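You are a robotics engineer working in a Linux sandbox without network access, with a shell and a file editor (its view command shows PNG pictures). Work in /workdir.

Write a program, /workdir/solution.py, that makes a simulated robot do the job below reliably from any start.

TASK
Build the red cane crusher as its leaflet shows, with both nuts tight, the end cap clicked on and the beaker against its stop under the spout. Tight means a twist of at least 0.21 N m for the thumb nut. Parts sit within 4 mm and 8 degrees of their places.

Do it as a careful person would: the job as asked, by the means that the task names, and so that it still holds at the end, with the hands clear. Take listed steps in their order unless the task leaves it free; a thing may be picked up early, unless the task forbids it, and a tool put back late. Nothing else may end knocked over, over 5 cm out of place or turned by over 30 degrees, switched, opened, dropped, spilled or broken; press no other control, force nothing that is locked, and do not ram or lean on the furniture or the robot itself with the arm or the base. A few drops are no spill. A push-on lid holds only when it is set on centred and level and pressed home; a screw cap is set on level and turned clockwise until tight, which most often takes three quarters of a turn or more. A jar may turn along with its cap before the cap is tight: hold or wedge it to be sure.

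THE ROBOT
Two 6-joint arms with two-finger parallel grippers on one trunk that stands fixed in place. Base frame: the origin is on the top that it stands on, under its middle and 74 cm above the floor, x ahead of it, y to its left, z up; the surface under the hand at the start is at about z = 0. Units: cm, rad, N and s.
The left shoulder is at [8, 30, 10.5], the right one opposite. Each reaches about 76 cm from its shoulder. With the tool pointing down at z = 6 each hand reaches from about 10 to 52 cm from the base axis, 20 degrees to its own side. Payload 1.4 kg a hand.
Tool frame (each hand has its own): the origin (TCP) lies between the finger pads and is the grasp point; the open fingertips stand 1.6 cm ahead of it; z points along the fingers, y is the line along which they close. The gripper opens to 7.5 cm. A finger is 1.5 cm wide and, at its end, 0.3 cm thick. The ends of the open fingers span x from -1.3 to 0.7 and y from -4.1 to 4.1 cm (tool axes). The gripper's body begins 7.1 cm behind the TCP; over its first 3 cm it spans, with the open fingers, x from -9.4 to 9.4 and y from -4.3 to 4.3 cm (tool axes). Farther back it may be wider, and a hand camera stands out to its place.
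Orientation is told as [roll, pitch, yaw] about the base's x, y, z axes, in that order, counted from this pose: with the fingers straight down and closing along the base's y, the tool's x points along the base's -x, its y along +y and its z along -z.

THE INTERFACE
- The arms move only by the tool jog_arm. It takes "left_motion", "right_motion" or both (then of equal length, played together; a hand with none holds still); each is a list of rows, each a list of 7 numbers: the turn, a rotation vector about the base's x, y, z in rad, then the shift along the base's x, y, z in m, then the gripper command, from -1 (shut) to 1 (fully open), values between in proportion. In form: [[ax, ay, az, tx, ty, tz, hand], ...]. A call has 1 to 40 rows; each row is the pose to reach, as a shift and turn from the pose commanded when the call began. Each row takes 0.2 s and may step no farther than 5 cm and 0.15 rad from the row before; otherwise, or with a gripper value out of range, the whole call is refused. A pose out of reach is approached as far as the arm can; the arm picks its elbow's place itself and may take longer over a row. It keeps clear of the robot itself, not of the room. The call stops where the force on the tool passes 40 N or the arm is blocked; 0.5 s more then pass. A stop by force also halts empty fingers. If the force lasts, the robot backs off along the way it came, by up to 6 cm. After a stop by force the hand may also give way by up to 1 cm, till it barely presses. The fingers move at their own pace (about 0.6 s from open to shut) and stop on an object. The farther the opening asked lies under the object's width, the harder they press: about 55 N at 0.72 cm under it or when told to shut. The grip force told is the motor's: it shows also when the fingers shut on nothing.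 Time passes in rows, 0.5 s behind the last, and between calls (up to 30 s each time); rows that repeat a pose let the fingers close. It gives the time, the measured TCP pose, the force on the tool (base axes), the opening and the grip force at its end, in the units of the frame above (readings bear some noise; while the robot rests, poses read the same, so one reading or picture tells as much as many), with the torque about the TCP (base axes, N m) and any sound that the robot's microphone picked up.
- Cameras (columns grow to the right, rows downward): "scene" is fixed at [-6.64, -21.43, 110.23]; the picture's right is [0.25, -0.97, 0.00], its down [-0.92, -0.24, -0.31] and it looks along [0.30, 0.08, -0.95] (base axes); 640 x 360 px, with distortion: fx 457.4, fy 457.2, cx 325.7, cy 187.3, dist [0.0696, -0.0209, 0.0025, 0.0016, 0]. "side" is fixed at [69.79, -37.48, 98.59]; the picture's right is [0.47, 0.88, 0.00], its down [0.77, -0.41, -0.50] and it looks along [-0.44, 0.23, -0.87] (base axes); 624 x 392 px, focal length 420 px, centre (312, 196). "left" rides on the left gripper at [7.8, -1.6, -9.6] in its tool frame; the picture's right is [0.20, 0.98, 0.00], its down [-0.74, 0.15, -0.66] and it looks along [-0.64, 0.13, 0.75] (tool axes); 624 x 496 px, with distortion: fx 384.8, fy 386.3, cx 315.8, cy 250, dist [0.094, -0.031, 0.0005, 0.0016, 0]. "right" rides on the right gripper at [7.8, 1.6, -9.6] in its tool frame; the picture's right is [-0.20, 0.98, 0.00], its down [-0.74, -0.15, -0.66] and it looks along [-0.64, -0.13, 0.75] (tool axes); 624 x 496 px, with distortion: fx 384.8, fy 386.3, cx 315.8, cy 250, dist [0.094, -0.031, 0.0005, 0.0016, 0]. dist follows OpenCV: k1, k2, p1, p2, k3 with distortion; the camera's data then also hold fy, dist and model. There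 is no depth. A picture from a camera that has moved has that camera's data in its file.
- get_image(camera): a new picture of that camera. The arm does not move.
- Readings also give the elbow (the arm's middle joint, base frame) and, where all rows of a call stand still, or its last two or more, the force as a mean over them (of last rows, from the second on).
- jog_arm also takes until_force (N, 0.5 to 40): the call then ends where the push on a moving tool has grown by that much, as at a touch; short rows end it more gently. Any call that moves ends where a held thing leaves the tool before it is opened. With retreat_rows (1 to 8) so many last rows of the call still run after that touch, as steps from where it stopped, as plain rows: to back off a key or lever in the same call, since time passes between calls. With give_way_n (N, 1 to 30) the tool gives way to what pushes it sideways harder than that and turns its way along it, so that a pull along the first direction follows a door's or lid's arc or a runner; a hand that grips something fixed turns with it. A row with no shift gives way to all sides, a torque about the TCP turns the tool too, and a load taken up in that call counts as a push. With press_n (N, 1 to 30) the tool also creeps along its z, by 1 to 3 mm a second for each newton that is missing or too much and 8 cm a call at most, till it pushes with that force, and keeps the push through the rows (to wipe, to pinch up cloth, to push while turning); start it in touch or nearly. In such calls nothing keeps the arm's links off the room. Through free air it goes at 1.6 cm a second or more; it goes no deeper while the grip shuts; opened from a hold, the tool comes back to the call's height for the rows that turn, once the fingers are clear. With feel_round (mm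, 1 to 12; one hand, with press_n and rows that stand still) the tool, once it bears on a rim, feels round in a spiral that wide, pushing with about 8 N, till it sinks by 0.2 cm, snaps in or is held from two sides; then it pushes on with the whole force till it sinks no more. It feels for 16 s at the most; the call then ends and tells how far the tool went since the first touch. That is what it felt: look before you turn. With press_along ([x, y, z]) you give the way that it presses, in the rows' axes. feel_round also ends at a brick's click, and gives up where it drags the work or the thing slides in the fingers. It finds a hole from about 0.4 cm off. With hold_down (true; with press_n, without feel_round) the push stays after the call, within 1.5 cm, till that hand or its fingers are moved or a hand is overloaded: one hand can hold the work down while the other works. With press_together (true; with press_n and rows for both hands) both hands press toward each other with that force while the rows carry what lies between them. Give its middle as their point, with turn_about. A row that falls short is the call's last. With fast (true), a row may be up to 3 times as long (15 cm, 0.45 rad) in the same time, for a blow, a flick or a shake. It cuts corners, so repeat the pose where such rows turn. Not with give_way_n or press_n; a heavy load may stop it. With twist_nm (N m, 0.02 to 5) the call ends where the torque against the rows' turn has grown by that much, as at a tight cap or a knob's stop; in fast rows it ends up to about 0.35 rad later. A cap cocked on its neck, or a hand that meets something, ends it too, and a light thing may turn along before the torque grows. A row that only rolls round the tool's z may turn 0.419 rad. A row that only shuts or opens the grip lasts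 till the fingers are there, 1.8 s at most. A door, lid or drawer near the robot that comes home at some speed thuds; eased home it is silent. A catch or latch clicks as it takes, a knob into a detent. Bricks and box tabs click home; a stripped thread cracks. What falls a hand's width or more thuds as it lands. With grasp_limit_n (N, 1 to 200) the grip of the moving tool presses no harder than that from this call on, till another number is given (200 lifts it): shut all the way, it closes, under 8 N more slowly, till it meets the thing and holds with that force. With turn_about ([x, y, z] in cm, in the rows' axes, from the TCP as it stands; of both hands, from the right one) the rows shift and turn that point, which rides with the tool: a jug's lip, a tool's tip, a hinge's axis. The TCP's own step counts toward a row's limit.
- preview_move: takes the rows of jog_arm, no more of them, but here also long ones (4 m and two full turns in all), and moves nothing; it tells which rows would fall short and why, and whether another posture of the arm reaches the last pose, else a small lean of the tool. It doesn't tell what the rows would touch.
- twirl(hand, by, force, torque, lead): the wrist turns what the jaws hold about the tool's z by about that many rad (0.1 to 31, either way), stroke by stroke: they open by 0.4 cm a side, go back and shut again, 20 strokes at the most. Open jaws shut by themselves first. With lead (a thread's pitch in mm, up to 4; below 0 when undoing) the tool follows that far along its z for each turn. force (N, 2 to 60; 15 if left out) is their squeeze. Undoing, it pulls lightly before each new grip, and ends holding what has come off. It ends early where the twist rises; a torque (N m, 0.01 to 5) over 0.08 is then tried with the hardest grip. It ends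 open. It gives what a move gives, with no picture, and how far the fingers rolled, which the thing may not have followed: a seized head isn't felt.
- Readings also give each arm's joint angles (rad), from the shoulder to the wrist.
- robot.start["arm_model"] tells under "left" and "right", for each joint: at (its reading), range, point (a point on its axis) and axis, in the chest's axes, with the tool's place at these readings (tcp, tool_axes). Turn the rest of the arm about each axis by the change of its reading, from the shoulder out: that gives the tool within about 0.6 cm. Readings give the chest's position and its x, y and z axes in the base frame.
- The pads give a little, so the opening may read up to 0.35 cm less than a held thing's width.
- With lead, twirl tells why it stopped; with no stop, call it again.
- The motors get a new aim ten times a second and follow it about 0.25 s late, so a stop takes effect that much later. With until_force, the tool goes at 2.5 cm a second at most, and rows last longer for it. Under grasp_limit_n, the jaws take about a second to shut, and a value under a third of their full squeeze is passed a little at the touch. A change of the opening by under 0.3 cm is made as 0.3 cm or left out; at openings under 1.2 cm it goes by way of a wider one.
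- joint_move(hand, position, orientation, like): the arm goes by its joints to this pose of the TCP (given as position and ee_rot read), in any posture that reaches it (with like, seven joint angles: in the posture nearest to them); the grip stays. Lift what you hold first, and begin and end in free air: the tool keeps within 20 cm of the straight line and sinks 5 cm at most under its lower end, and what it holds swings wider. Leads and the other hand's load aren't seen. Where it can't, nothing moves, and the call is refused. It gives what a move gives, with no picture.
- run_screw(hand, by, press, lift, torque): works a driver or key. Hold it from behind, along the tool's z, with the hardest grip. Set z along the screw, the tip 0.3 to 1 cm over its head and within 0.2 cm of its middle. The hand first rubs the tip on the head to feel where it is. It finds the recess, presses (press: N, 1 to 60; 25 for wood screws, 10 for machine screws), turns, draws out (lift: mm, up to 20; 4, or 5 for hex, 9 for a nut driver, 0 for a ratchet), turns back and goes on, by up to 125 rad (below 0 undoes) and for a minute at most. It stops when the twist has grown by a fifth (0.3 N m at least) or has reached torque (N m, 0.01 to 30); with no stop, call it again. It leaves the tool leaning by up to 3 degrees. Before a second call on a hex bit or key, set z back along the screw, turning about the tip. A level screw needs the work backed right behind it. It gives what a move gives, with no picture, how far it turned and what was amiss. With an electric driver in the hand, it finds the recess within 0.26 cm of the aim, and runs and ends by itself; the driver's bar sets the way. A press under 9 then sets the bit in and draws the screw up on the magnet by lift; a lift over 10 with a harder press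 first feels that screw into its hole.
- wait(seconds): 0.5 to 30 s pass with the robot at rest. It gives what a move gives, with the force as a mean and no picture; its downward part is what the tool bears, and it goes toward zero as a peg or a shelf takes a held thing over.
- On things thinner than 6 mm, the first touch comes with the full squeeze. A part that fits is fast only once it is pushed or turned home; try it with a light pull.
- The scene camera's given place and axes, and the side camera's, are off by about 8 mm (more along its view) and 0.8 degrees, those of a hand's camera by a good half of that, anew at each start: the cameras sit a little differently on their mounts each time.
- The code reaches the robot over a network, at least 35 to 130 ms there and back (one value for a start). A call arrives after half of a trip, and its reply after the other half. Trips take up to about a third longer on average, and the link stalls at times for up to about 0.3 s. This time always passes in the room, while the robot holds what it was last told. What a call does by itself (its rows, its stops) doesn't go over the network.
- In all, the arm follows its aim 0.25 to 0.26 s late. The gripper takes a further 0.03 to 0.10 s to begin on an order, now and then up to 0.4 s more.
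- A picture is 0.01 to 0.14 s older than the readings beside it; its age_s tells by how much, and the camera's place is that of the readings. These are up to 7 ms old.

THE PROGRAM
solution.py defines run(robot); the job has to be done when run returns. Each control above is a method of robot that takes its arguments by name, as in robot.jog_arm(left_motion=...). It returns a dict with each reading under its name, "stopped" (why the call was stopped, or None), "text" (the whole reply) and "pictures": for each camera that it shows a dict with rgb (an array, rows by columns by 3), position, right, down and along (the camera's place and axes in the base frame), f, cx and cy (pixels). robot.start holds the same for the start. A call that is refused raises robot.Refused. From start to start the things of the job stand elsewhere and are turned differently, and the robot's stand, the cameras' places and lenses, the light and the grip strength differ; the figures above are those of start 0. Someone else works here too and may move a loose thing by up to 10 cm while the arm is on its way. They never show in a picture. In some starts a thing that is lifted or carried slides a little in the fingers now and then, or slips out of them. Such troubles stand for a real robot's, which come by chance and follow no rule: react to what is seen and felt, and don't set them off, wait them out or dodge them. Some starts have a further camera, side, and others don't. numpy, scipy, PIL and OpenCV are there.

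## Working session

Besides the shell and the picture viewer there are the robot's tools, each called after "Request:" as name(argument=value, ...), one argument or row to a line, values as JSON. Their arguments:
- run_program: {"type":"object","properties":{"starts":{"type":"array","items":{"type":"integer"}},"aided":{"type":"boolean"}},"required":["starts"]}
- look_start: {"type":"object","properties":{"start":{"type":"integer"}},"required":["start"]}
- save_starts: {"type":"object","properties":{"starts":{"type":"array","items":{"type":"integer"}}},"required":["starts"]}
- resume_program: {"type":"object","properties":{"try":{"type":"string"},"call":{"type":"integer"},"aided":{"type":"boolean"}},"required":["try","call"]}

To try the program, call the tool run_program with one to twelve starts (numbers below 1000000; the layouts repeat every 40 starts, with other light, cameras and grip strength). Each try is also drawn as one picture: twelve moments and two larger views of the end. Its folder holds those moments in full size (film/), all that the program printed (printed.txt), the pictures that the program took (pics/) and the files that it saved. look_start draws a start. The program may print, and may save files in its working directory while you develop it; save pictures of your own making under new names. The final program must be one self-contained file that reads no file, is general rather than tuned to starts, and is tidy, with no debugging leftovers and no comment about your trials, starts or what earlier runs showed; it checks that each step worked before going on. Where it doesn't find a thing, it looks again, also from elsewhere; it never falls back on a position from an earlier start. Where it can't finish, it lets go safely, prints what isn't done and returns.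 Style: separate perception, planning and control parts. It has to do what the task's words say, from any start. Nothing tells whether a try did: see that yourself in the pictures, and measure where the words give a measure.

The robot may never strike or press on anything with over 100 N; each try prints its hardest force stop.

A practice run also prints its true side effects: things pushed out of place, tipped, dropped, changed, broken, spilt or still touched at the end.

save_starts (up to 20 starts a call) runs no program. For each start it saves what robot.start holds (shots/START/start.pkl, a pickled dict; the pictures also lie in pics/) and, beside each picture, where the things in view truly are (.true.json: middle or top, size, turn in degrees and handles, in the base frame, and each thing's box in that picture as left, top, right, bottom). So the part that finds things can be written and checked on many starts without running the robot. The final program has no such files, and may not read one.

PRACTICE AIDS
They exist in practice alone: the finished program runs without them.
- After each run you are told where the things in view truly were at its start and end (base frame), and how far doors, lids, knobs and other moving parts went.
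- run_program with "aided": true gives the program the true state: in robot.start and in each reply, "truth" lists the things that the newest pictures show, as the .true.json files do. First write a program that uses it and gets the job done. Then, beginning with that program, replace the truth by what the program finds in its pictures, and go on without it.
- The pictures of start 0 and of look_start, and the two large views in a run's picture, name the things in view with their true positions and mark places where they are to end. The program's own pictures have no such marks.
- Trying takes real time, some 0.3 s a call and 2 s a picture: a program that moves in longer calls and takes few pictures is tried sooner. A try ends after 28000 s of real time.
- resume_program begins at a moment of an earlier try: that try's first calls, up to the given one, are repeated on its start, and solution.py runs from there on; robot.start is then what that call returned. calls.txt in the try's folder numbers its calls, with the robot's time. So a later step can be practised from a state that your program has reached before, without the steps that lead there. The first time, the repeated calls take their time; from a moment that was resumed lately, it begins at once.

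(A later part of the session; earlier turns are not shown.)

```bash
cd /workdir; cat src/i_drive.py src/j_hands.py
```

```text
# ======================================================================================================================
# Control: moving the arms
# ======================================================================================================================

class Driver:
    """Moves the arms, keeps their readings and takes their pictures. Postures are true joints unless called read."""
    STIFFNESS = np.array([250.0, 250.0, 250.0, 10.0, 10.0, 10.0])
    LAG = np.array([0.05, 0.1, 0.1, 0.28, 0.25, 0.3]) * DEG

    def __init__(self, robot):
        self.robot, self.readings = robot, dict(robot.start)
        self.lenses = {hand: robot.start["pictures"][hand] for hand in HANDS}
        self.arms, self.drawn = ({hand: Arm(hand) for hand in HANDS} for _ in range(2))
        self.aim = {hand: self.read(hand) for hand in HANDS}
        self.lead = {hand: np.zeros(6) for hand in HANDS}
        self.push = {hand: np.zeros(3) for hand in HANDS}
        self.asked = dict.fromkeys(HANDS, FULL_OPENING)
        self.load = dict.fromkeys(HANDS, 0.0)
        self.wish = {hand: self.joints(hand) for hand in HANDS}
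        self.misses = {hand: [] for hand in HANDS}
        self.sounds, self.halted = [], set()

    def read(self, hand):
        axes = Rotation.from_euler("xyz", self.readings[f"{hand}_ee_rot"]).as_matrix() @ TOOL_DOWN
        return self.drawn[hand].joints_for(pose(self.readings[f"{hand}_position"], axes))

    def joints(self, hand):
        return self.arms[hand].true_joints(self.read(hand), self.load[hand])

    def give(self, hand, q):
        """By how much the load and the push keep the joints from their aims."""
        arm = self.arms[hand]
        pushing = self.push[hand] @ arm.jacobian(q, arm.tool(q)[..., :3, 3])[..., 3:, :] / 100
        return (arm.torques(q, self.load[hand]) - arm.torques(q) - pushing) / self.STIFFNESS

    def relax(self, hand):
        """Aims the arm where it is, so that it neither bears nor presses on anything."""
        q = self.joints(hand)
        self.load[hand], self.push[hand] = 0.0, np.zeros(3)
        self.play(hand, [q] * 2)

    def tool(self, hand):
        return self.arms[hand].tool(self.joints(hand))

    def opening(self, hand):
        return self.readings[f"{hand}_opening"]

    def force(self, hand):
        return norm(self.readings[f"{hand}_ft_force"])

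    def snapped(self):
        """Whether something was heard to snap on, and not to pop off after that."""
        return next((sound != "pop" for sound in self.sounds[::-1] if sound in ("snap", "click", "pop")), False)

    def balls(self, hand):
        return self.arms[hand].balls(self.joints(hand), hand_balls(hand, self.opening(hand)))

    def picture(self, hand):
        shot = self.robot.get_image(camera=hand)["pictures"][hand]
        frame = Frame(self.tool(hand) @ self.arms[hand].mount(), doubt(0.2 * DEG, 0.08))
        return Picture(shot, hand, self.read(hand), frame, [self.balls(each) for each in HANDS])

    def play(self, hand, postures, openings=None, **options):
        """Aims at one posture after the other, 0.2 s each. Returns why the arm stopped early, or None. After such a
        stop, the arm takes its load up again by and by."""
        postures = np.array(postures)
        if np.isnan(postures).any():
            raise Trouble(f"the {hand} arm cannot reach there")
        ramp = min(len(postures), 6) if hand in self.halted else 1
        shares = np.minimum(np.arange(1, len(postures) + 1) / ramp, 1)[:, None]
        aims = self.arms[hand].read_joints(postures, self.load[hand]) - shares * self.give(hand, postures)
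        self.halted.discard(hand)
        for aim, step in zip(aims, np.diff(postures, axis=0, prepend=[self.wish[hand]])):
            self.lead[hand] = np.clip(self.lead[hand] + step, -self.LAG, self.LAG)
            aim[:] = np.clip(aim + self.lead[hand], JOINT_LOW - 0.012, JOINT_HIGH + 0.012)
        self.wish[hand] = postures[-1]
        openings = np.broadcast_to(self.asked[hand] if openings is None else openings, len(aims))
        steps = step_between(*(self.drawn[hand].tool(q) for q in (np.r_[[self.aim[hand]], aims[:-1]], aims)))
        counts = np.ceil(np.maximum(norm(steps[:, :3]) / 0.135, norm(steps[:, 3:]) / 4.5) + 1e-9).astype(int)
        aims = np.concatenate([np.linspace(a, b, count + 1)[1:]
                               for a, b, count in zip([self.aim[hand], *aims], aims, counts)])
        openings = np.repeat(np.clip(openings, 0, FULL_OPENING), counts)
        for first in range(0, len(aims), 40):
            part = slice(first, first + 40)
            rows = step_between(self.drawn[hand].tool(self.aim[hand]), self.drawn[hand].tool(aims[part]))
            rows = np.c_[rows[:, :3], rows[:, 3:] / 100, 2 * openings[part] / FULL_OPENING - 1]
            try:
                reply = self.robot.jog_arm(**{f"{hand}_motion": rows.tolist()}, **options)
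            except self.robot.Refused as refusal:
                raise Trouble(f"a move of the {hand} arm was refused ({refusal})") from refusal
            self.readings = {**self.readings, **reply}
            self.sounds += [reply["heard"]] if reply.get("heard") else []
            self.aim[hand], self.asked[hand] = aims[part][-1], openings[part][-1]
            stopped = reply["stopped"] or next((key for key in reply if "as far as" in key or "short" in key), None)
            if stopped:
                for what in BODY, OTHER_ARM:
                    self.arms[hand].shy[what] += 1.0 * (f"meet the {what}" in reply["text"])
                self.aim[hand], self.wish[hand] = self.read(hand), self.joints(hand)
                self.halted.add(hand)
                self.misses[hand].clear()
                return stopped
        return None

    def fingers(self, hand, opening):
        self.play(hand, [self.wish[hand]] * 3, opening)

    def follow(self, hand, way, speed=20.0, opening=None):
        """Goes along postures in free air at about `speed` cm a second, slowing down at each of them."""
        if len(way) < 2:
            return
        postures = []
        for a, b in zip(way, way[1:]):
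            sweep = np.abs(b - a) @ [35, 30, 28, 20, 15, 10]
            count = int(np.ceil(0.62 * sweep / (0.2 * speed))) + 1
            share = np.linspace(0, 1, count + 1)[1:, None]
            postures += list(a + (b - a) * (0.4 * share + 0.6 * share ** 2 * (3 - 2 * share)))
        stopped = self.play(hand, postures + [way[-1]], opening) or self.true_up(hand)
        if stopped:
            reached = travel_between(np.array(postures), self.joints(hand)).argmin()
            if "reach" in stopped and reached > 1:
                self.play(hand, postures[max(reached - 4, 0):reached][::-1])
            raise Trouble(f"the {hand} arm stopped on its way ({stopped})")

    def true_up(self, hand):
        """If an arm in free air rests well off its aim, or time and again a little off it, the robot has moved that
        aim; this sets it right again."""
        arm, wish, misses = self.arms[hand], self.wish[hand], self.misses[hand]
        miss = step_between(self.tool(hand), arm.tool(wish))
        log("miss" * int(norm(miss[3:]) > 0.3), hand, miss * [57, 57, 57, 1, 1, 1], self.readings[f"{hand}_ft_force"])
        if self.force(hand) > 12:
            return None
        if max(norm(miss[3:]), 15 * norm(miss[:3])) < 0.7:
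            misses[:] = misses[-3:] + [miss] * (self.load[hand] < 0.1)
            if len(misses) < 3 or norm(np.median(misses, 0)[3:]) < 0.2:
                return None
            miss = np.median(misses, 0) * [0.5, 0.5, 0.5, 1, 1, 1]
        log("TRUE UP", hand, miss * [57, 57, 57, 1, 1, 1])
        misses.clear()
        self.aim[hand] = self.aim[hand] - np.linalg.pinv(arm.jacobian(wish, arm.tool(wish)[:3, 3])) @ miss
        return self.play(hand, [wish] * 2)

    def line(self, hand, goal, start=None, step=0.5):
        """The postures that take the tool straight to a pose."""
        arm = self.arms[hand]
        start = arm.tool(self.wish[hand]) if start is None else start
        whole = step_between(start, goal)
        count = int(max(norm(whole[3:]), 12 * norm(whole[:3])) / step) + 1
        q = arm.joints_for(nudged(start, whole * np.linspace(0, 1, count + 1)[1:, None]))
        if arm.room(q).min() < -0.01:
            raise Trouble(f"the {hand} arm cannot reach along its line")
        return q

    def reach(self, hand, goal, speed=5.0):
        """Takes the tool straight to a pose nearby."""
        stopped = self.play(hand, self.line(hand, goal, step=0.2 * speed))
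        if stopped:
            raise Trouble(f"the {hand} arm stopped on its way ({stopped})")


FREE = 2.3


class Hands:
    """Moves the hands among the things on the table, and takes and lets go of parts."""

    def __init__(self, robot):
        self.drive, self.rng = Driver(robot), np.random.default_rng(0)
        self.arms, self.scene, self.held = self.drive.arms, Scene(), {}
        self.unseen, self.floor = [block((43, 90), (-100, 100), (0, 27.5))], 19.0
        self.last_seen = None

    def holds(self, hand):
        """Whether there is something between the fingers."""
        drive = self.drive
        return drive.readings[f"{hand}_grip_force"] > 4 and drive.opening(hand) > drive.asked[hand] + 0.08

    def picture(self, hand):
        picture = self.drive.picture(hand)
        call_roll(self.scene, picture)
        return picture

    def forget(self, part):
        """Takes a part off the scene, to be sought round where it was."""
        self.scene.parts.remove(part)
        self.last_seen = part.kind, part.middle()

    def in_tool(self, hand):
        """The held part's pose in the tool frame."""
        return self.arms[hand].mount() @ self.held[hand].frame.at

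    def riding(self, hand, *openings):
        balls = [hand_balls(hand, opening) for opening in openings or [self.drive.opening(hand)]]
        if hand in self.held:
            own = self.held[hand].kind.balls
            balls.append(np.c_[carry(self.in_tool(hand), own[:, :3]), own[:, 3]])
        return np.concatenate(balls)

    def balls(self, hand, q=None):
        return self.arms[hand].balls(self.drive.joints(hand) if q is None else q, self.riding(hand))

    def space(self, hand, *openings, without=()):
        return Space(self.arms[hand], self.riding(hand, *openings), self.scene.solids(without) + self.unseen,
                     self.balls(OTHER[hand]), self.floor)

    def park(self, hand):
        if travel_between(self.drive.joints(hand), PARK) > 0.1:
            self.go(hand, PARK, tidy=False)

    def make_room(self, hand, postures):
        """Parks the other arm if it stands near any of the postures."""
        near = Space(self.arms[hand], self.riding(hand), [], self.balls(OTHER[hand]), floor=-99)
        alone = Space(self.arms[hand], self.riding(hand), [], floor=-99)
        if np.any(near.clearance(postures, 3.0) < alone.clearance(postures, 3.0) - 0.01):
            self.park(OTHER[hand])

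    def go(self, hand, goal, opening=None, tidy=True):
        """Takes an arm to a posture, clear of everything; the fingers change their opening in free air."""
        drive, start = self.drive, self.drive.joints(hand)
        if tidy:
            self.make_room(hand, start + (goal - start) * np.linspace(0.2, 1, 9)[:, None])
        openings = [drive.opening(hand)] + [opening] * (opening is not None)
        space, wide = self.space(hand), self.space(hand, *openings)
        unfound = {kind for kind in self.scene.missing() if kind.shape.size > 3}
        laden = hand in self.held and travel_between(start, goal) > 0.6 and unfound <= {self.held[hand].kind}
        if not laden and wide.line_is_free(start, goal, np.clip(wide.clearance([start, goal]).min() - 0.05, 0.8, FREE)):
            drive.follow(hand, [start, goal], opening=opening)
            return
        out = space.way_out(start, 1.0, self.rng)
        out += wide.way_out(out[-1], FREE, self.rng)[1:]
        into = wide.way_out(goal, FREE, self.rng)[::-1]
        try:
            between = laden and wide.low_way(out[-1], into[0], self.rng) or wide.path(out[-1], into[0], self.rng)
        except Trouble:
            if not tidy:
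                raise
            self.park(OTHER[hand])
            between = self.space(hand, *openings).path(out[-1], into[0], self.rng)
        drive.follow(hand, out, 7.0)
        drive.follow(hand, between, 14.0 if drive.load[hand] > 0.1 else 20.0, opening)
        drive.follow(hand, into, 7.0)

    def withdraw(self, hand, gap=1.5):
        self.drive.follow(hand, self.space(hand).way_out(self.drive.joints(hand), gap, self.rng), 7.0)

    def approach(self, hand, part, grip, grasp):
        """The opening, and the step back from a grasp, with which the fingers best get round a part."""
        arm, best = self.arms[hand], (-np.inf,)
        up = unit(Z - grasp[:3, 1] * grasp[2, 1])
        backs = [rot_about(grasp[:3, 1], turn) @ unit(share * up - (1 - share) * grasp[:3, 2]) * length
                 for share, turn in ((0, 0), (0.5, 0), (1, 0), (0, 0.5), (0, -0.5)) for length in (5.0, 3.5, 2.5)]
        steps = np.array([0, 0.15, 0.3, 0.5, 0.75, 1])[:, None, None] * backs
        q = arm.joints_for(shifted(grasp, steps)).reshape(-1, 6)
        for more in (2.0, 1.3, 0.8, 0.5):
            opening = min(grip.width + more, FULL_OPENING)
            space = Space(arm, hand_balls(hand, opening), self.scene.solids())
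            gaps = space.clearance(q, 1.5, SLOPE).reshape(6, -1)
            merits = 3 * np.minimum(gaps.min(0), 0.6) + np.minimum(gaps, 0.9).mean(0) + gaps[-1] + 0.1 * norm(backs)
            merits += 0.1 * more - 0.01 * np.arange(len(backs))
            if merits.max() > best[0]:
                best = merits.max(), gaps[:, merits.argmax()].min(), opening, backs[merits.argmax()]
        if best[1] < -GRAZE - 0.1:
            raise Trouble(f"no room for the fingers round the {part.kind.name}")
        return best[2:]

    def pinch(self, hand, part, grip):
        """Shuts the fingers on a part. Tells by how much they then stand wider than the grip's width."""
        self.drive.fingers(hand, max(grip.width - grip.slack - (0.45 if part.kind is BEAKER else 1.0), 0))
        log("closed", part.kind.name, round(self.drive.opening(hand) - grip.width, 2), self.drive.readings[f"{hand}_grip_force"])
        return self.drive.opening(hand) - grip.width

    def take_over(self, hand, part, grip):
        """Checks that the fingers have got a part, which from then on rides with the hand's camera."""
        drive, kind = self.drive, part.kind
        if not -0.45 - grip.slack < drive.opening(hand) - grip.width < 0.2:
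            drive.fingers(hand, min(max(grip.width, drive.opening(hand)) + 1.0, FULL_OPENING))
            raise Missed(f"the fingers did not get the {kind.name}")
        held = inverse(drive.tool(hand)) @ part.frame.world()
        point, axis = carry(held, grip.point), held[:3, 2]
        square = rot_onto(axis, axis if grip.slack else unit(axis * [1, 0, 1]))
        held = shifted(turn_about(point, square) @ held, -point[1] * Y)
        mount = self.arms[hand].mount()
        turn = np.kron(np.eye(2), mount[:3, :3])
        cov = doubt(np.array([0.7, 2, 0.7]) * DEG, (0.12, 0.05, 0.12))
        cov[:3, :3] += np.outer(axis, axis) * (4 * DEG) ** 2 * (kind.fold > 0)
        part.frame = Frame(inverse(mount) @ held, turn.T @ cov @ turn, Frame(drive.tool(hand) @ mount, None))
        self.scene.parts.remove(part)
        self.held[hand] = part

    def let_go(self, hand, more=0.7):
        """Opens the fingers a little; the part stays where it is."""
        part, at = self.held[hand], self.drive.tool(hand) @ self.in_tool(hand)
        self.drive.relax(hand)
        self.drive.fingers(hand, min(self.drive.opening(hand) + 0.1 + more, FULL_OPENING))
        del self.held[hand]
        part.loosen(at)
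        self.scene.parts.append(part)
        return part
```

```bash
cd /workdir; cat src/h_plan.py
```

```text
LEANS = np.arange(-180, 180, 7.5) * DEG
SLOPE = 0.04
LEG_EFFORT = 3.0
GRAZE = 0.3


@functools.cache
def holds_for(kind, grip):
    """The tool's poses in a part's frame for a grip, by lean and by turn about its axis, and which of them keep the
    rest of the hand off the part."""
    down = np.c_[np.sin(LEANS), 0 * LEANS, np.cos(LEANS)]
    contact = np.tile([np.interp(grip.depth, (0, 1), (-0.3, 0.15)), 0, grip.depth], (len(LEANS), 1))
    if grip.past:
        ahead = down * np.sign(down[:, 2:]) * (np.abs(down[:, 2:]) > 0.2)
        farthest = (([[0.75, 0, FINGER_TIP], [-0.35, 0, FINGER_TIP]] - contact[0]) @ ahead.T).max(0)
        contact += ahead * (farthest - np.where(down[:, 2] > 0, *grip.past))[:, None]
    leaning = pose(axes=rot_about(Y, -LEANS) @ TOOL_DOWN) @ pose(-contact)
    holds = pose(grip.point) @ spin(np.arange(grip.turns) * 2 * np.pi / grip.turns) @ leaning[:, None]
    balls = np.r_[hand_balls("left", grip.width + 0.1), hand_balls("right", grip.width + 0.1)]
    points = carry(holds if kind.fold == 1 else holds[:, :1], balls[:, :3])
    gaps = np.min([solid.distance(points) for solid in kind.shape.rough], 0) - balls[:, 3]
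    return holds, np.broadcast_to((gaps > np.where(balls[:, 2] < -6.6, 0.2, 0.0)).all(-1), holds.shape[:2])


def closing_balls(hand, width):
    """The balls of a hand that is about to shut on a width, with those of its fingertips once it has."""
    shut = hand_balls(hand, width)
    return np.r_[hand_balls(hand, min(width + 0.7, FULL_OPENING)), shut[shut[:, 2] > 0]]


def edge_on(kind, holds):
    """The effort that it adds to holds if the hand's camera sees the plate edge on from them."""
    heights = carry(holds, [(7.8, 0, -9.6), (7.8, 0, -14.0)])[..., 2] - 0.4
    return 1.5 * ramp(-np.abs(heights), -3, -1).sum(-1) * (kind is PLATE)


@functools.cache
def passing_efforts(kind):
    """The effort of passing a flat part from each hold of either hand to each hold of the other."""
    balls = hand_balls("left", 0.0)
    balls = np.r_[balls[np.unique(np.round(balls[:, [0, 2]] / 2.2), axis=0, return_index=True)[1]], balls[:3]]
    holds, possible = (np.concatenate([holds_for(kind, grip)[k].reshape(-1, *shape) for grip in kind.grips])
                       for k, shape in enumerate([(4, 4), ()]))
    own = np.repeat([grip.effort / 2 + 1.5 * kind.mass * abs(grip.point[0]) for grip in kind.grips], 2 * len(LEANS))
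    own += edge_on(kind, holds)
    places, gaps = carry(holds[possible], balls[:, :3])[..., ::2], np.zeros((len(holds), len(holds)))
    for row, mine in zip(np.flatnonzero(possible), places):
        apart = cdist(places.reshape(-1, 2), mine).reshape(len(places), len(balls), -1)
        gaps[row, possible] = (apart - balls[:, 3] - balls[:, 3:]).min((1, 2))
    efforts = np.where(gaps > 3.8, LEG_EFFORT + own + own[:, None] + 1.5 * ramp(-gaps, -6, -3.8), np.inf)
    return np.block([[efforts + np.inf, efforts], [efforts, efforts + np.inf]])


def levelled(kind, at):
    """A round part's pose, turned about its axis so that its y is level."""
    return at if kind.fold == 1 else at @ spin(np.arctan2(at[2, 1], at[2, 0]))


def posture_efforts(space, tools, shifts):
    """How awkward it is to take tool poses, each at all the shifts; infinite where it cannot be done."""
    q = np.array([space.arm.joints_for(shifted(tools, shift)) for shift in shifts])
    room = space.arm.room(q).min(0)
    gaps = np.where(room > 0.018, 1.5, -9.0)
    for postures in q:
        free = gaps > -GRAZE
        gaps[free] = np.minimum(gaps[free], space.clearance(postures[free], 1.5, SLOPE))
    stretch = norm((tools[:, :3, 3] - space.arm.foot()[:3, 3])[:, :2]) / 60
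    blind = ramp(tools[:, 2, :3] @ space.arm.mount()[:3, 2], -0.45, 0.0)
    tight = 0.7 * np.exp(-gaps / 0.4) - 30 * np.minimum(gaps, 0)
    failed = sum(4 * np.exp(-(travel_between(q[-1], bad) / 0.4) ** 2) for bad in space.arm.failed_in)
    efforts = 0.08 / np.maximum(room, 0.01) + 0.6 * (1 + tools[:, 2, 2]) + 0.5 * stretch ** 2 + 1.5 * blind
    return np.where(gaps > -GRAZE, efforts + tight + failed, np.inf)


def way_in(scene, seat):
    """The shifts from a seat at which its part is let go, is half way, and waits before the first gate."""
    out = scene.base.frame.at[:3, :3] @ seat.out
    return np.outer((seat.drop, (seat.drop + seat.gates[0]) / 2, seat.gates[0] + 0.8), out)


def way_off(scene, part):
    """The shift that frees a part from where it lies, be that under something or in the way into a seat."""
    base, at = scene.base.frame.at, part.frame.world()
    for seat in SEATS:
        along, across = seat.offset(inverse(base) @ at)
        if seat.kind is part.kind and across < 0.7 and -0.5 < along < seat.gates[0]:
            return base[:3, :3] @ seat.out * (seat.gates[0] + 0.8 - along)
    shifts = np.r_[[0 * Z, 2.5 * Z], 2.5 * heading(np.arange(12) * np.pi / 6) + 1.2 * Z]
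    middles = carry(at, part.kind.balls[:, :3]) + shifts[:, None]
    gaps = np.min([solid.distance(middles) - part.kind.balls[:, 3] for solid in scene.walls()], (0, 2))
    return shifts[1 if gaps[1] > min(gaps[0] - 0.1, 0.3) else 1 + gaps[1:].argmax()]


@dataclass
class Leg:
    """One move of a part by one hand: into its seat, to the other hand for the leg `then`, along the table by the shift
    `drag`, or onto the table, where `rest` holds the poses in which it is let go and in which it then lies."""
    part: Part
    hand: str
    grip: Grip
    hold: np.ndarray
    rest: tuple = None
    effort: float = 0.0
    then: object = None
    drag: np.ndarray = None


class Handling:
    """Plans how a part gets to its seat: by which hand and grip, and where it is set down and gripped anew."""

    def __init__(self, arms, scene, part):
        self.scene, self.part, self.kind = scene, part, part.kind
        self.solids, self.start = scene.solids([part]), levelled(part.kind, part.frame.world())
        self.arms, self.spaces = arms, {}
        for hand, grip in itertools.product(HANDS, self.kind.grips):
            self.spaces[hand, grip] = self.space(hand, closing_balls(hand, grip.width))

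    def space(self, hand, riding):
        """What a hand has to keep clear of, with the upper part of the other arm as it stands when parked."""
        upper = carry(self.arms[OTHER[hand]].frames(PARK)[1], LINK_BALLS[1][:4, :3])
        return Space(self.arms[hand], riding, self.solids, (upper, LINK_BALLS[1][:4, 3] - 2.4))

    def efforts(self, at, shifts):
        """For each hand and grip, the effort of each hold on the part in a pose, and when shifted from there."""
        found = {}
        for (hand, grip), space in self.spaces.items():
            holds, possible = holds_for(self.kind, grip)
            tools = at @ holds
            ends = carry(tools, [[9, 0, -10.7], [-9.4, 0, -7]])[..., 2]
            possible = possible & (ends.min(-1) > 1) & (tools[..., 2, 2] < 0.2) & (np.abs(tools[..., 2, 1]) < 0.5)
            lever = np.cross(carry(at, self.kind.centre) - carry(at, grip.point), Z)
            strain = 0.098 * self.kind.mass * np.abs(tools[..., :3, 1] @ lever)
            swing = 15 * strain + 8 * ramp(strain, 0.06, 0.11) * (self.kind is not PLATE)
            found[hand, grip] = np.where(possible, grip.effort / 2 + swing + edge_on(self.kind, holds), np.inf)
            found[hand, grip][possible] += posture_efforts(space, tools[possible], shifts)
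        return found

    def _merged(self, efforts):
        """Efforts in one row; a round part's holds that differ only by their turn count as one."""
        return np.concatenate([each.ravel() if self.kind.fold == 1 else each.min(1) for each in efforts.values()])

    def _with_leeway(self, efforts):
        """Efforts that allow for a part which comes to lie a little differently in the fingers."""
        if self.kind.fold != 1:
            turned = ndimage.maximum_filter1d(efforts, 3, 1, mode="wrap")
            efforts = turned if self.kind is GEAR else (efforts + np.minimum(turned, efforts + 6)) / 2
        leant = ndimage.maximum_filter1d(efforts, 3, 0, mode="wrap")
        return (2 * efforts + np.minimum(leant, efforts + 3)) / 3

    def first_leg(self, seat):
        taking = self.efforts(self.start, (0 * Z, way_off(self.scene, self.part)))
        direct = self.efforts(self.scene.base.frame.at @ pose(seat.place), way_in(self.scene, seat))
        direct = self._merged({key: self._with_leeway(each) for key, each in direct.items()})
        take = self._merged(taking)
        if np.isinf(take).all() or np.isinf(direct).all():
            raise Trouble(f"no hand can take the {self.kind.name} " + ("there" if np.isinf(direct).all() else "up"))
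        if self.kind is PLATE:
            return self._passes(taking, direct)
        onward, rests, via = direct, [None], np.zeros(len(direct), int)
        if (take + onward).min() > take.min() + direct.min() + LEG_EFFORT + 1.5:
            rests, puts, takes = zip((None, onward + np.inf, onward + np.inf), *self._rests())
            puts, takes, later = np.array(puts), np.array(takes), direct
            for _ in range(3):
                by_rest = puts + (takes + later).min(1, keepdims=True) + LEG_EFFORT
                later = np.minimum(later, by_rest.min(0))
            via = np.where(by_rest.min(0) < onward, by_rest.argmin(0), 0)
            onward = np.minimum(onward, by_rest.min(0))
        best = int(np.argmin(take + onward))
        if np.isinf(take[best] + onward[best]):
            raise Trouble(f"no way to bring the {self.kind.name} to its seat")
        log("plan", self.kind.name, round(take[best], 1), round(onward[best], 1))
        return self._leg(taking, best, rests[via[best]], take[best] + onward[best])

    def _passes(self, taking, direct):
        """The first of the legs by which the part best goes from hand to hand till it is held as its seat asks."""
        passing, later = passing_efforts(self.kind), [direct]
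        for _ in range(3):
            later.append(np.minimum(direct, (passing + later[-1]).min(1)))
        efforts = self._merged(taking) + later.pop()
        if np.isinf(efforts).all():
            raise Trouble(f"no way to bring the {self.kind.name} to its seat")
        index = efforts.argmin()
        first = last = self._leg(taking, index, None, efforts.min())
        while later and (passing[index] + later[-1]).min() < direct[index]:
            index = (passing[index] + later.pop()).argmin()
            last.then = self._leg(taking, index, None, 0.0)
            last = last.then
        return first

    def _leg(self, taking, best, rest, effort):
        """The leg that begins with the hold at an index of the merged efforts."""
        for (hand, grip), efforts in taking.items():
            if best < (efforts.size if self.kind.fold == 1 else len(efforts)):
                index = np.unravel_index(best, efforts.shape) if self.kind.fold == 1 else (best, efforts[best].argmin())
                hold = inverse(self.part.frame.world()) @ self.start @ holds_for(self.kind, grip)[0][index]
                return Leg(self.part, hand, grip, hold, rest, effort)
            best -= efforts.size if self.kind.fold == 1 else len(efforts)

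    def guiding_leg(self, poses):
        """The leg in whose hold the part is best led through poses, with as long a lever as may be."""
        each = [self.efforts(at, [0 * Z]) for at in poses]
        taking = {(hand, grip): sum(efforts[hand, grip] for efforts in each) + 60 / (1 + abs(grip.point[0]))
                  for hand, grip in self.spaces}
        if np.isinf(self._merged(taking)).all():
            raise Trouble(f"no hand can move the {self.kind.name}")
        return self._leg(taking, self._merged(taking).argmin(), None, 0.0)

    def dragging_leg(self):
        """A leg that draws a lying roll by one of its ends a little way towards the robot."""
        axis, balls = self.start[:3, 2], self.kind.balls
        shift = -4.5 * np.sign(axis[0]) * axis + 0.1 * Z
        middles = carry(self.start, balls[:, :3]) + shift
        free = abs(axis[0]) > 0.5 and all(np.all(solid.distance(middles) > 0.5 * balls[:, 3]) for solid in self.solids)
        taking = {(hand, grip): efforts + (0 if free and grip.width < 2 else np.inf)
                  for (hand, grip), efforts in self.efforts(self.start, (0 * Z, shift)).items()}
        leg = self._leg(taking, self._merged(taking).argmin(), None, self._merged(taking).min())
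        leg.drag = shift
        return leg

    def grabbing_leg(self):
        """A leg that takes a small part across any of its sides, to set it down in the open."""
        yaws, leans, rolls, rises = lattice(np.arange(36) * np.pi / 18, LEANS[15:34], np.linspace(-0.4, 0.4, 5),
                                            (0, 0.3, 0.6)).T
        axes, middle = rot_about(Z, yaws) @ rot_about(Y, leans) @ rot_about(X, rolls) @ TOOL_DOWN, self.part.middle()
        corners, tools = carry(self.start, self.kind.corners), pose(middle - 0.9 * axes[..., 2], axes)
        tools[:, 2, 3] += rises
        widths = 2 * np.abs((corners - middle) @ axes[..., 1].T).max(0)
        legs = []
        for hand in HANDS:
            space = self.space(hand, hand_balls(hand, widths.max() + 0.2))
            efforts = posture_efforts(space, tools, (0 * Z, way_off(self.scene, self.part)))
            efforts += 2 * widths + 4 * rises + 3 * np.abs(rolls) + 20
            k = efforts.argmin()
            grip = Grip(self.kind.shape.middle, widths[k] + 0.1, slack=widths[k] - 1.3)
            legs.append(Leg(self.part, hand, grip, inverse(self.part.frame.world()) @ tools[k], None, efforts[k]))
        return min(legs, key=lambda leg: leg.effort)

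    def _rests(self):
        """The part's rests on the table, each with the efforts to let it go there and to take it up again."""
        for let_go, lying in rests_for(self.scene, self.part):
            falls = not np.allclose(let_go, lying)
            put = self._merged(self.efforts(let_go, [0.1 * Z]))
            take = self._merged(self.efforts(lying, [0.1 * Z])) if falls else put
            yield (let_go, lying), put + 0.3 + 0.5 * falls + 0.3 * (lying[2, 2] < 0.99), take + 0.3


def plan_leg(arms, scene, seat):
    """The first leg of the easiest way to fill a seat."""
    legs, trouble = [], Lost(f"no {seat.kind.name} is to be found")
    for part in sorted(scene.loose(seat.kind),
                       key=lambda each: norm(each.middle() - scene.base.middle()) - 99 * each.frame.at[2, 2]):
        if not any(leg.effort < 4.5 for leg in legs):
            handling = Handling(arms, scene, part)
            try:
                legs.append(handling.first_leg(seat))
            except Trouble as latest:
                trouble = latest
            if part.kind.shape.size < 3 and all(leg.effort > 20 for leg in legs):
                legs.append(handling.grabbing_leg())
            if part.kind in ROLLS and all(leg.effort > 20 for leg in legs):
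                legs.append(handling.dragging_leg())
    if all(np.isinf(leg.effort) for leg in legs):
        raise trouble
    return min(legs, key=lambda leg: leg.effort)


def place_for_base(arms, scene):
    """The base's pose; but if no hand could set the beaker under the spout there, one nearby in which a hand can."""
    at, others = scene.base.frame.at, scene.solids([scene.base])

    def effort(shift):
        base = Part(BASE, Frame(shifted(at, shift), None))
        parts = [Part(seat.kind, Frame(seat.at(0), None, base.frame), seat) for seat in SEATS]
        handling = Handling(arms, replace(scene, base=base, parts=parts), parts[-1])
        return min(each.min() for each in handling.efforts(handling.start, way_in(scene, SEATS[-1])).values())

    def gap(shift):
        return min((solid.distance(carry(at, BASE.balls[:, :3]) + shift) - BASE.balls[:, 3]).min() for solid in others)

    log("BEAKER EFFORT", effort(0 * Z))
    if effort(0 * Z) < 8:
        return at
    shifts = [shift for shift in 3.8 * heading(np.arange(16) * np.pi / 8) if gap(shift) > min(gap(0 * Z) - 0.1, 0.5)]
    return shifted(at, min([0 * Z] + shifts, key=lambda shift: effort(shift) + effort(0.85 * shift)))


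def rests_for(scene, part):
    """Poses in which a part may be let go on the table, each with the pose in which it then lies."""
    kind, tall = part.kind, standing(scene.solids([part]) + GUARDED)
    axis = X if kind.fold == 1 else Y
    for spot in free_spots(scene, tall, 8 if kind.fold == 1 else 5):
        for tilts, angle in itertools.product(kind.puts, np.arange(8) * np.pi / 4):
            if tilts[0] or not angle or kind.fold == 1:
                turns = [rot_about(Z, angle) @ rot_about(axis, tilt * DEG) for tilt in tilts]
                rest = [kind.resting(turn, spot, spot[2] + 0.05) for turn in turns]
                corners = spot + 1.08 * (carry(rest[0], kind.corners) - spot)
                inside = carry(rest[0], kind.balls[:, :3])
                if (min((solid.distance(inside) - kind.balls[:, 3]).min() for solid in tall) > 1.4
                        and (kind.fold != 1 or np.abs(scene.ground(corners) - spot[2]).max() < 0.3)):
                    yield rest


def topples_for(scene, part, rng):
    """Like the rests, but with the part turned anyhow; those from which it topples least come first."""
    kind, turns = part.kind, Rotation.random(400, rng).as_matrix()
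    heights = turns[:, 2] @ kind.centre - (kind.corners @ turns[:, 2].T).min(0)
    spots = free_spots(scene, standing(scene.solids([part]) + GUARDED), 4)
    for turn, spot in zip(turns[np.argsort(heights)], itertools.cycle(spots)):
        if kind is not PLATE or turn[2, 2] > 0.5:
            yield kind.resting(turn, spot, spot[2] + 0.05), kind.resting(rot_about(X, 30 * DEG), spot, spot[2])


def standing(solids):
    """The solids that stand out above the boards."""
    return [solid for solid in solids if solid.at[2, 3] + solid.half @ np.abs(solid.at[2, :3]) > 1.5]


def free_spots(scene, tall, count):
    """Level places on the table with room for a hand round them, well apart from each other."""
    y = scene.base.frame.at[1, 3]
    points = Chart((12, 46), (y - 50, y + 52), 2.0).points(0.0).reshape(-1, 3)
    room = np.min([solid.distance(points + z * Z) for solid in tall for z in (1.5, 7)], 0)
    near = np.array([norm(points[:, :2] - (6, 30 * side)) for side in (1, -1)])
    merit = np.minimum(room, 11) - 0.25 * np.abs(near - 36).min(0) - 0.1 * np.maximum(near.max(0) - 50, 0)
    spots = []
    for k in np.argsort(-merit):
        if len(spots) < count and room[k] > 3.5 and all(norm(points[k, :2] - spot[:2]) > 11 for spot in spots):
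            levels = scene.levels(points[k], 3.2)
            if len(levels) == 1:
                spots.append(np.r_[points[k, :2], levels])
    return spots


def follows(kind, before, after, point):
    """The motion of a part from one pose to another, a round one's turn about its axis left out."""
    if kind.fold == 1:
        return after @ inverse(before)
    start = carry(before, point)
    return shifted(turn_about(start, rot_onto(before[:3, 2], after[:3, 2])), carry(after, point) - start)


def meeting_pose(spaces, holds, rng):
    """A part's pose in free air in which both hands can take their holds on it, and draw back from them."""
    def rooms(poses):
        return np.min([space.arm.room(space.arm.joints_for(poses @ holds[hand])) for hand, space in spaces.items()], 0)

    poses = pose(rng.uniform((18, -28, 10), (42, 28, 38), (60000, 3)), Rotation.random(60000, rng).as_matrix())
    for _ in range(2):
        poses = poses[np.argsort(-rooms(poses))[:400]]
        poses = np.r_[poses, nudged(poses.repeat(8, 0), rng.normal(0, [0.12] * 3 + [2] * 3, (3200, 6)))]
    poses = rng.permutation(poses[rooms(poses) > 0.15])[:800]
    efforts, q = np.zeros(len(poses)), {}
    for hand, space in spaces.items():
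        q[hand] = space.arm.joints_for(poses @ holds[hand])
        efforts += 2 * ramp(-space.clearance(q[hand]), -4, -1.5)
        efforts += sum(posture_efforts(space, poses @ holds[hand] @ pose(-back * Z), [0 * Z]) for back in (0, 5)) / 2
    left, right = (spaces[hand].arm for hand in HANDS)
    for k in np.argsort(efforts)[:40]:
        beside = right.balls(q["right"][k], hand_balls("right", FULL_OPENING))
        if efforts[k] < 12 and Space(left, hand_balls("left", FULL_OPENING), [], beside).clearance(q["left"][k]) > 0.7:
            log("meeting", len(poses), efforts[k], poses[k][:3, 3], poses[k][:3, 2])
            return poses[k]
    raise Trouble("the hands find no place to meet")


def side_views(space, lens, worker, points, eye, screens, present, rng):
    """The postures from which an arm's camera best sees points, across the line of sight from another eye."""
    middle = points.mean(0)
    q = np.r_[[present], view_postures(space, middle[None], (14, 42), rng, 150)]
    merits = []
    for posture in q:
        picture = imagined(space, lens, posture, worker)
        near = points + 1.2 * unit(picture.eye() - points)
        seen = picture.shows(near, 50, 0.1)
        seen[seen] = unhidden(near[seen], picture.eye(), screens)
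        ray = picture.eye() - middle
        across = norm(np.cross(unit(ray), unit(eye - middle))) * ramp(unit(ray)[2], -0.1, 0.3)
        merits.append(seen.mean() ** 2 * (0.2 + across) / max(norm(ray), 18))
    merits[0] *= 1.4 * (space.clearance(present)[0] > 1.5)
    log("side view", np.max(merits) * 18, int(np.argmax(merits)))
    return [q[k] for k in np.argsort(merits)[:-4:-1] if merits[k] > 0.002]


def longest_stroke(space, at):
    """The tool's poses, in clockwise order, of the longest turn that an arm can give a nut; and its effort."""
    holds, possible = holds_for(NUT, NUT.grips[0])
    turns, best = spin(-np.arange(48) * np.pi / 24), (np.inf, None)
    for hold in holds[possible[:, 0] & (np.abs(LEANS) < 1.1), 0]:
        tools = at @ turns @ hold
        efforts = np.tile(posture_efforts(space, tools, [0 * Z, 0.4 * Z]), 2)
        for count in range(3, 18):
            sums = np.convolve(efforts, np.ones(count), "valid")[:48] / count + 25 / count
            if sums.min() < best[0]:
                best = sums.min(), tools[(sums.argmin() + np.arange(count)) % 48]
    return best


def best_pose(arm, solids, in_tool, opening, poses, shifts):
    """The one of a held part's poses that the arm takes with the least effort, also when shifted from there."""
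    space = Space(arm, hand_balls(arm.hand, min(opening + 0.6, FULL_OPENING)), solids)
    for short in (0.0, 0.15, 0.3):
        efforts = posture_efforts(space, poses @ inverse(in_tool), [shifts[0] + short * unit(shifts[-1]), *shifts[1:]])
        if np.isfinite(efforts).any():
            return poses[efforts.argmin()]
    raise Trouble(f"the {arm.hand} hand cannot bring the part there as it holds it")
```

```bash
cd /workdir; cat src/j_scout.py; grep -n "def find_base_again" -A28 src/g_track.py; grep -n "^BASE" -B2 -A12 src/c_shape.py; cat tmp/q45.py
```

```text
def cells(xs, ys, z=2.0):
    """Points over a part of the table, but for the robot's feet."""
    points = Chart(xs, ys, 3.0).points(z).reshape(-1, 3)
    return points[np.min([norm(points[:, :2] - foot) for foot in ((0, 0), (6, 30), (6, -30))], 0) > 6]


class Scout(Hands):
    """Looks round with the hands' cameras till it knows where everything is."""

    def look(self, hand, *wishes, tries=300):
        """Takes pictures for wishes, each told as points, number of views, distances and earlier pictures."""
        if hand in self.held:
            return []
        space, lens, screens, pictures = self.space(hand), self.drive.lenses[hand], self.scene.screens(), []
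        views = [q for points, count, distances, earlier in wishes
                 for q in plan_views(space, lens, points, count, distances, self.rng, screens, earlier, tries)]
        for q in in_short_order(self.drive.joints(hand), views):
            with contextlib.suppress(Trouble):
                self.go(hand, q, FULL_OPENING)
                pictures.append(self.picture(hand))
        return pictures

    def survey(self):
        """Calibrates the arms and finds the base, the fixtures and the parts."""
        for hand in HANDS:
            across = heading(np.pi / 2 - SIDE[hand] * self.drive.joints(hand)[0])
            self.drive.reach(hand, nudged(self.drive.tool(hand), np.r_[-0.45 * across, -2, 0, 13]), 10.0)
        pictures, scene = [], self.scene
        for turn in range(3):
            try:
                self.sweep(pictures, ("right", "left") if turn % 2 == 0 else ("left", "right"))
                calibration = self.calibrate(pictures)
                break
            except SETBACKS:
                if turn == 2:
                    raise
        find_fixtures(scene, pictures, calibration.points[calibration.sure])
        self.unseen, spots = [], find_plain_parts(scene, pictures, *self.table())
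        level = [part for part in scene.parts if part.kind is not GEAR and abs(part.frame.at[2, 2]) > 0.9999]
        calibration.anchor([scene.base] + level, (3, 3, 2.5, 2, 1.6))
        self.examine(spots, pictures)
        if scene.missing():
            self.search(*self.table(), pictures)

    def sweep(self, pictures, order):
        """Adds pictures from high up, by each hand in turn, of the base, the leaflet and that hand's side."""
        self.park(order[1])
        pictures += self.look(order[0], (cells((18, 42), (-25, 36), 8.0), 4, (36, 55), ()))
        x, y = find_tray(pictures)[:2, 3]
        leaflet = np.array([(50 + z / 2, y + along, z) for along in range(-4, 30, 5) for z in (3, 10, 17, 24)])
        for hand in order:
            count, side = (14, (y - 2, y + 61)) if hand == "left" else (11, (y - 56, y + 12))
            self.park(OTHER[hand])
            pictures += self.look(hand, (cells((x - 7, x + 7), (y - 8, y + 8), 8.0), 4, (24, 48), ()),
                                  (leaflet, 4, (26, 55), ()), (cells((5, 57), side), count, (26, 48), pictures),
                                  tries=500)

    def calibrate(self, pictures):
        calibration = Calibration(self.arms, pictures)
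        for picture in pictures:
            postures = {picture.hand: self.arms[picture.hand].true_joints(picture.read), OTHER[picture.hand]: PARK}
            picture.place_robot([self.arms[h].balls(q, hand_balls(h, FULL_OPENING)) for h, q in postures.items()])
        base = Part(BASE, Frame(find_base(pictures), None))
        calibration.anchor([base], (20, 10, 5, 3, 3, 3, 3, 3, 3, 2.5, 2.5, 2))
        self.scene.base, self.scene.wood = base, wood_hues(pictures)
        for picture in pictures:
            picture.frame.cov = None
        return calibration

    def beware(self, spots=None):
        """Keeps the hands over whatever may stand unseen, anywhere or at the given spots."""
        tall = ({*ROLLS} & {*self.scene.missing()} if spots is None
                else any(sign == "thick" and kinds_at(self.scene, sign, spot) for sign, spot in spots))
        self.floor = 15.0 if tall else 8.0

    def close_views(self, spot, pictures, count):
        """Adds to the pictures till so many show a spot from near by; returns those that do."""
        screens, near = self.scene.screens(), self.floor + 8
        points = spot + np.r_[2.5 * heading(np.arange(5) * 2 * np.pi / 5), [Z]]

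        def good():
            return [picture for picture in pictures if norm(picture.eye() - spot) < near + 12
                    and picture.shows(points, 15).mean() > 0.8
                    and unhidden(points, picture.eye(), screens).mean() > 0.6]

        for hand, enough in zip(sorted(HANDS, key=lambda h: -SIDE[h] * spot[1]), (count, 2)):
            if len(good()) < enough:
                if norm(self.drive.balls(OTHER[hand])[0] - spot).min() < 25:
                    self.park(OTHER[hand])
                pictures += self.look(hand, (points, count - len(good()), (near, near + 10), good()), tries=150)
        return good()

    def inspect(self, spot, kinds, pictures, count=3):
        """Finds out from close views which of the kinds lies at a spot."""
        views = self.close_views(spot, pictures, count)
        views += [each for each in best_views(pictures, spot, 2.0, 3, self.scene.screens()) if each not in views]
        match = identify(self.scene, views, spot, kinds, True)
        if match.fit < 0.85:
            match = max(match, identify(self.scene, views, spot, kinds, False))
        log("inspect", spot, len(pictures), len(views), match.part and match.part.kind.name, match.evidence, match.fit)
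        return match

    def examine(self, spots, pictures, most=20):
        """Inspects spots at which missing parts may lie; the doubtful ones last and twice."""
        scene, tried, doubtful = self.scene, [], []
        for sign, spot in spots:
            self.beware(spots)
            kinds = [kind for kind in kinds_at(scene, sign, spot)
                     if all(norm(spot - at) > 1.6 or kind not in those for at, those in tried)]
            if kinds and len(tried) < most:
                tried.append((spot, kinds))
                match = self.inspect(spot, kinds, pictures)
                if match.fit > 0.55:
                    little, much = (130, 175) if match.part.kind.shape.size > 4 else (60, 145)
                    loose = 0.86 if by_a_foot(match.part.middle()) else 0.7
                    if not (accept(scene, match, 0.86, little) or accept(scene, match, loose, much)):
                        doubtful.append(match)
        for match in sorted(doubtful, reverse=True):
            if has_room(scene, match.part) and not by_a_foot(match.part.middle()):
                kinds = [kind for kind in scene.missing() if match.part.kind.signs[0] in kind.signs]
                match = self.inspect(match.part.middle(), kinds, pictures, 5)
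                if not accept(scene, match, 0.68, 60):
                    accept(scene, match, 0.55, 200)
        self.floor = 0.0

    def search(self, xs, ys, pictures, on_crusher=False):
        """Looks over a zone afresh for the missing parts."""
        self.beware()
        points = cells(xs, ys)
        for hand in HANDS:
            mine = points[SIDE[hand] * (points[:, 1] - self.scene.base.frame.at[1, 3] / 2) > -4]
            if len(mine) > len(points) / 4:
                self.park(OTHER[hand])
                pictures += self.look(hand, (mine, min(4 + len(mine) // 40, 12), (25, 42), pictures))
        self.examine(find_plain_parts(self.scene, pictures, xs, ys, on_crusher), pictures)

    def retrieve(self, needed):
        """Seeks a lost part where it was last known and round there; a kind that is needed, all over the table."""
        scene, pictures = self.scene, []
        if self.last_seen:
            (kind, (x, y, _)), self.last_seen = self.last_seen, None
            self.examine([(kind.signs[0], np.r_[x, y, scene.ground(np.r_[x, y, 0]) + 1.2])], pictures)
            if kind in scene.missing():
                self.search((max(x - 15, 0), x + 15), (y - 15, y + 15), pictures, True)
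            if kind in scene.missing():
                self.search(*self.table(), pictures, True)
        elif not scene.loose(needed):
            self.search(*self.table(), pictures, True)

    def view(self, thing, distances, count=2):
        """Fresh pictures of a thing, by the nearer hand if it is free."""
        middle, pictures = thing.middle(), []
        points = middle + 1.15 * (carry(thing.frame.world(), thing.kind.corners[::3]) - middle)
        for hand in sorted(HANDS, key=lambda each: -SIDE[each] * middle[1]):
            if len(pictures) < count and hand not in self.held:
                self.park(OTHER[hand])
                pictures += self.look(hand, (points, count, distances, ()), tries=150)
        return pictures

    def check_base(self):
        """Looks whether the base stands where it did, and finds it if it does not."""
        base, before = self.scene.base, self.scene.base.frame.at
        pictures = self.view(base, (30, 45))
        if pictures and find_crusher(self.scene, pictures)[base][0] < 0.42:
            base.frame.at = before
            find_base_again(self.scene, self.view(base, (38, 52), 5))

    def table(self):
        """The spans of x and y in which parts may lie."""
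        return (3, 60), self.scene.base.frame.at[1, 3] + np.array([-58, 62])
154:def find_base_again(scene, pictures):
155-    """Finds the base, if it was moved, in pictures from high up."""
156-    starts, level = [scene.base.frame.at], doubt([1e-4, 1e-4, 0.1], [2, 2, 0.01])
157-    with contextlib.suppress(Trouble):
158-        starts.append(find_base(pictures))
159-    found = [refine(BASE.shape, start, pictures, (), level, (20, 20, 10, 5, 3, 3, 3, 2.5, 2))
160-             for start in starts]
161-    _, fit, frame = max(found, key=lambda each: each[1])
162-    log("BASE", [each[1] for each in found], step_between(scene.base.frame.at, frame.at) * [57, 57, 57, 1, 1, 1])
163-    if fit > 0.35:
164-        scene.base.frame.at = frame.at
165-
166-
195-
196-
197:BASE = Kind("base", _base_shape(), fold=1, grips=[Grip((*SOCKETS[2], 8.8), 2.82, past=(0.5, 0.5))])
198-BUSH = Kind("bush", Shape([tube(0.87, 0, 1.1, 0.63), tube(1.25, 1.1, 1.55, 0.63, smooth=True),
199-                           tube(1.25, 1.1, 1.7, 0.78)], [tube(0.87, 0, 1.1), tube(1.25, 1.1, 1.7)]),
200-            ("brass",), (0, 180, 71, 90), 0,
201-            [Grip((0, 0, 1.4), 2.5, past=(0.68, 0.18)), Grip((0, 0, 0.45), 1.74, past=(0.3, 0.5), effort=0.2),
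202-             Grip((0, 0, 1.4), 2.5, 1.3, past=(0.1, 0.1), effort=5.0)],
203-            ((0, 0), (71, 71), (103, 71)))
204-SHORT_ROLL = Kind("short roll", _roll_shape(11.3), ("grey", "black", "ribbed", "thick"), (0, 90), 0,
205-                  [Grip((0, 0, 5.0), 4.28, 0.0), Grip((0, 0, 6.4), 4.28, 0.4), Grip((0, 0, 9.3), 1.18, 0.0, effort=0.3),
206-                   Grip((0, 0, 3.2), 4.28, 1.25, effort=6.0), Grip((0, 0, 5.6), 4.28, 1.25, effort=6.0),
207-                   Grip((0, 0, 2.3), 4.28, 1.25, effort=8.0), Grip((0, 0, 8.6), 1.18, effort=4.0),
208-                   Grip((0, 0, 10.6), 1.18, effort=4.0), Grip((0, 0, 0.6), 1.18, 1.25, effort=8.0)],
209-                  ((90, 90),), 0.3)
exec(open('dev/lib.py').read())
d=pickle.load(open('runs/028_start12/scene.pkl','rb'));S=unpack_scene(d);M=models()
for h in HANDS: M[h].values=d['values'][h]
at=S.base.frame.at;H=Handling(M,S,S.base)
for sh in ((3.8,0,0),(2.7,-2.7,0)):
    sh=np.array(sh);E=H.efforts(at,(0*Z,sh))
    for (h,g),e in E.items():
        T=(at@holds_for(BASE,g)[0])[np.isfinite(e)];e=e[np.isfinite(e)];q=M[h].joints_for(T)
        tau=np.einsum('j,njk->nk',20*unit(sh),M[h].jacobian(q,T[:,:3,3])[:,3:,:])/100
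        aim=q+tau/Driver.STIFFNESS;c=e+norm(tau[:,3:])
        for k in np.argsort(c)[:3]: print(sh,h,len(e),'e %.1f'%e[k],'z',T[k,:3,2],'y',T[k,:3,1],'tau',tau[k,3:],'room %.2f'%M[h].room(aim[k]))
```

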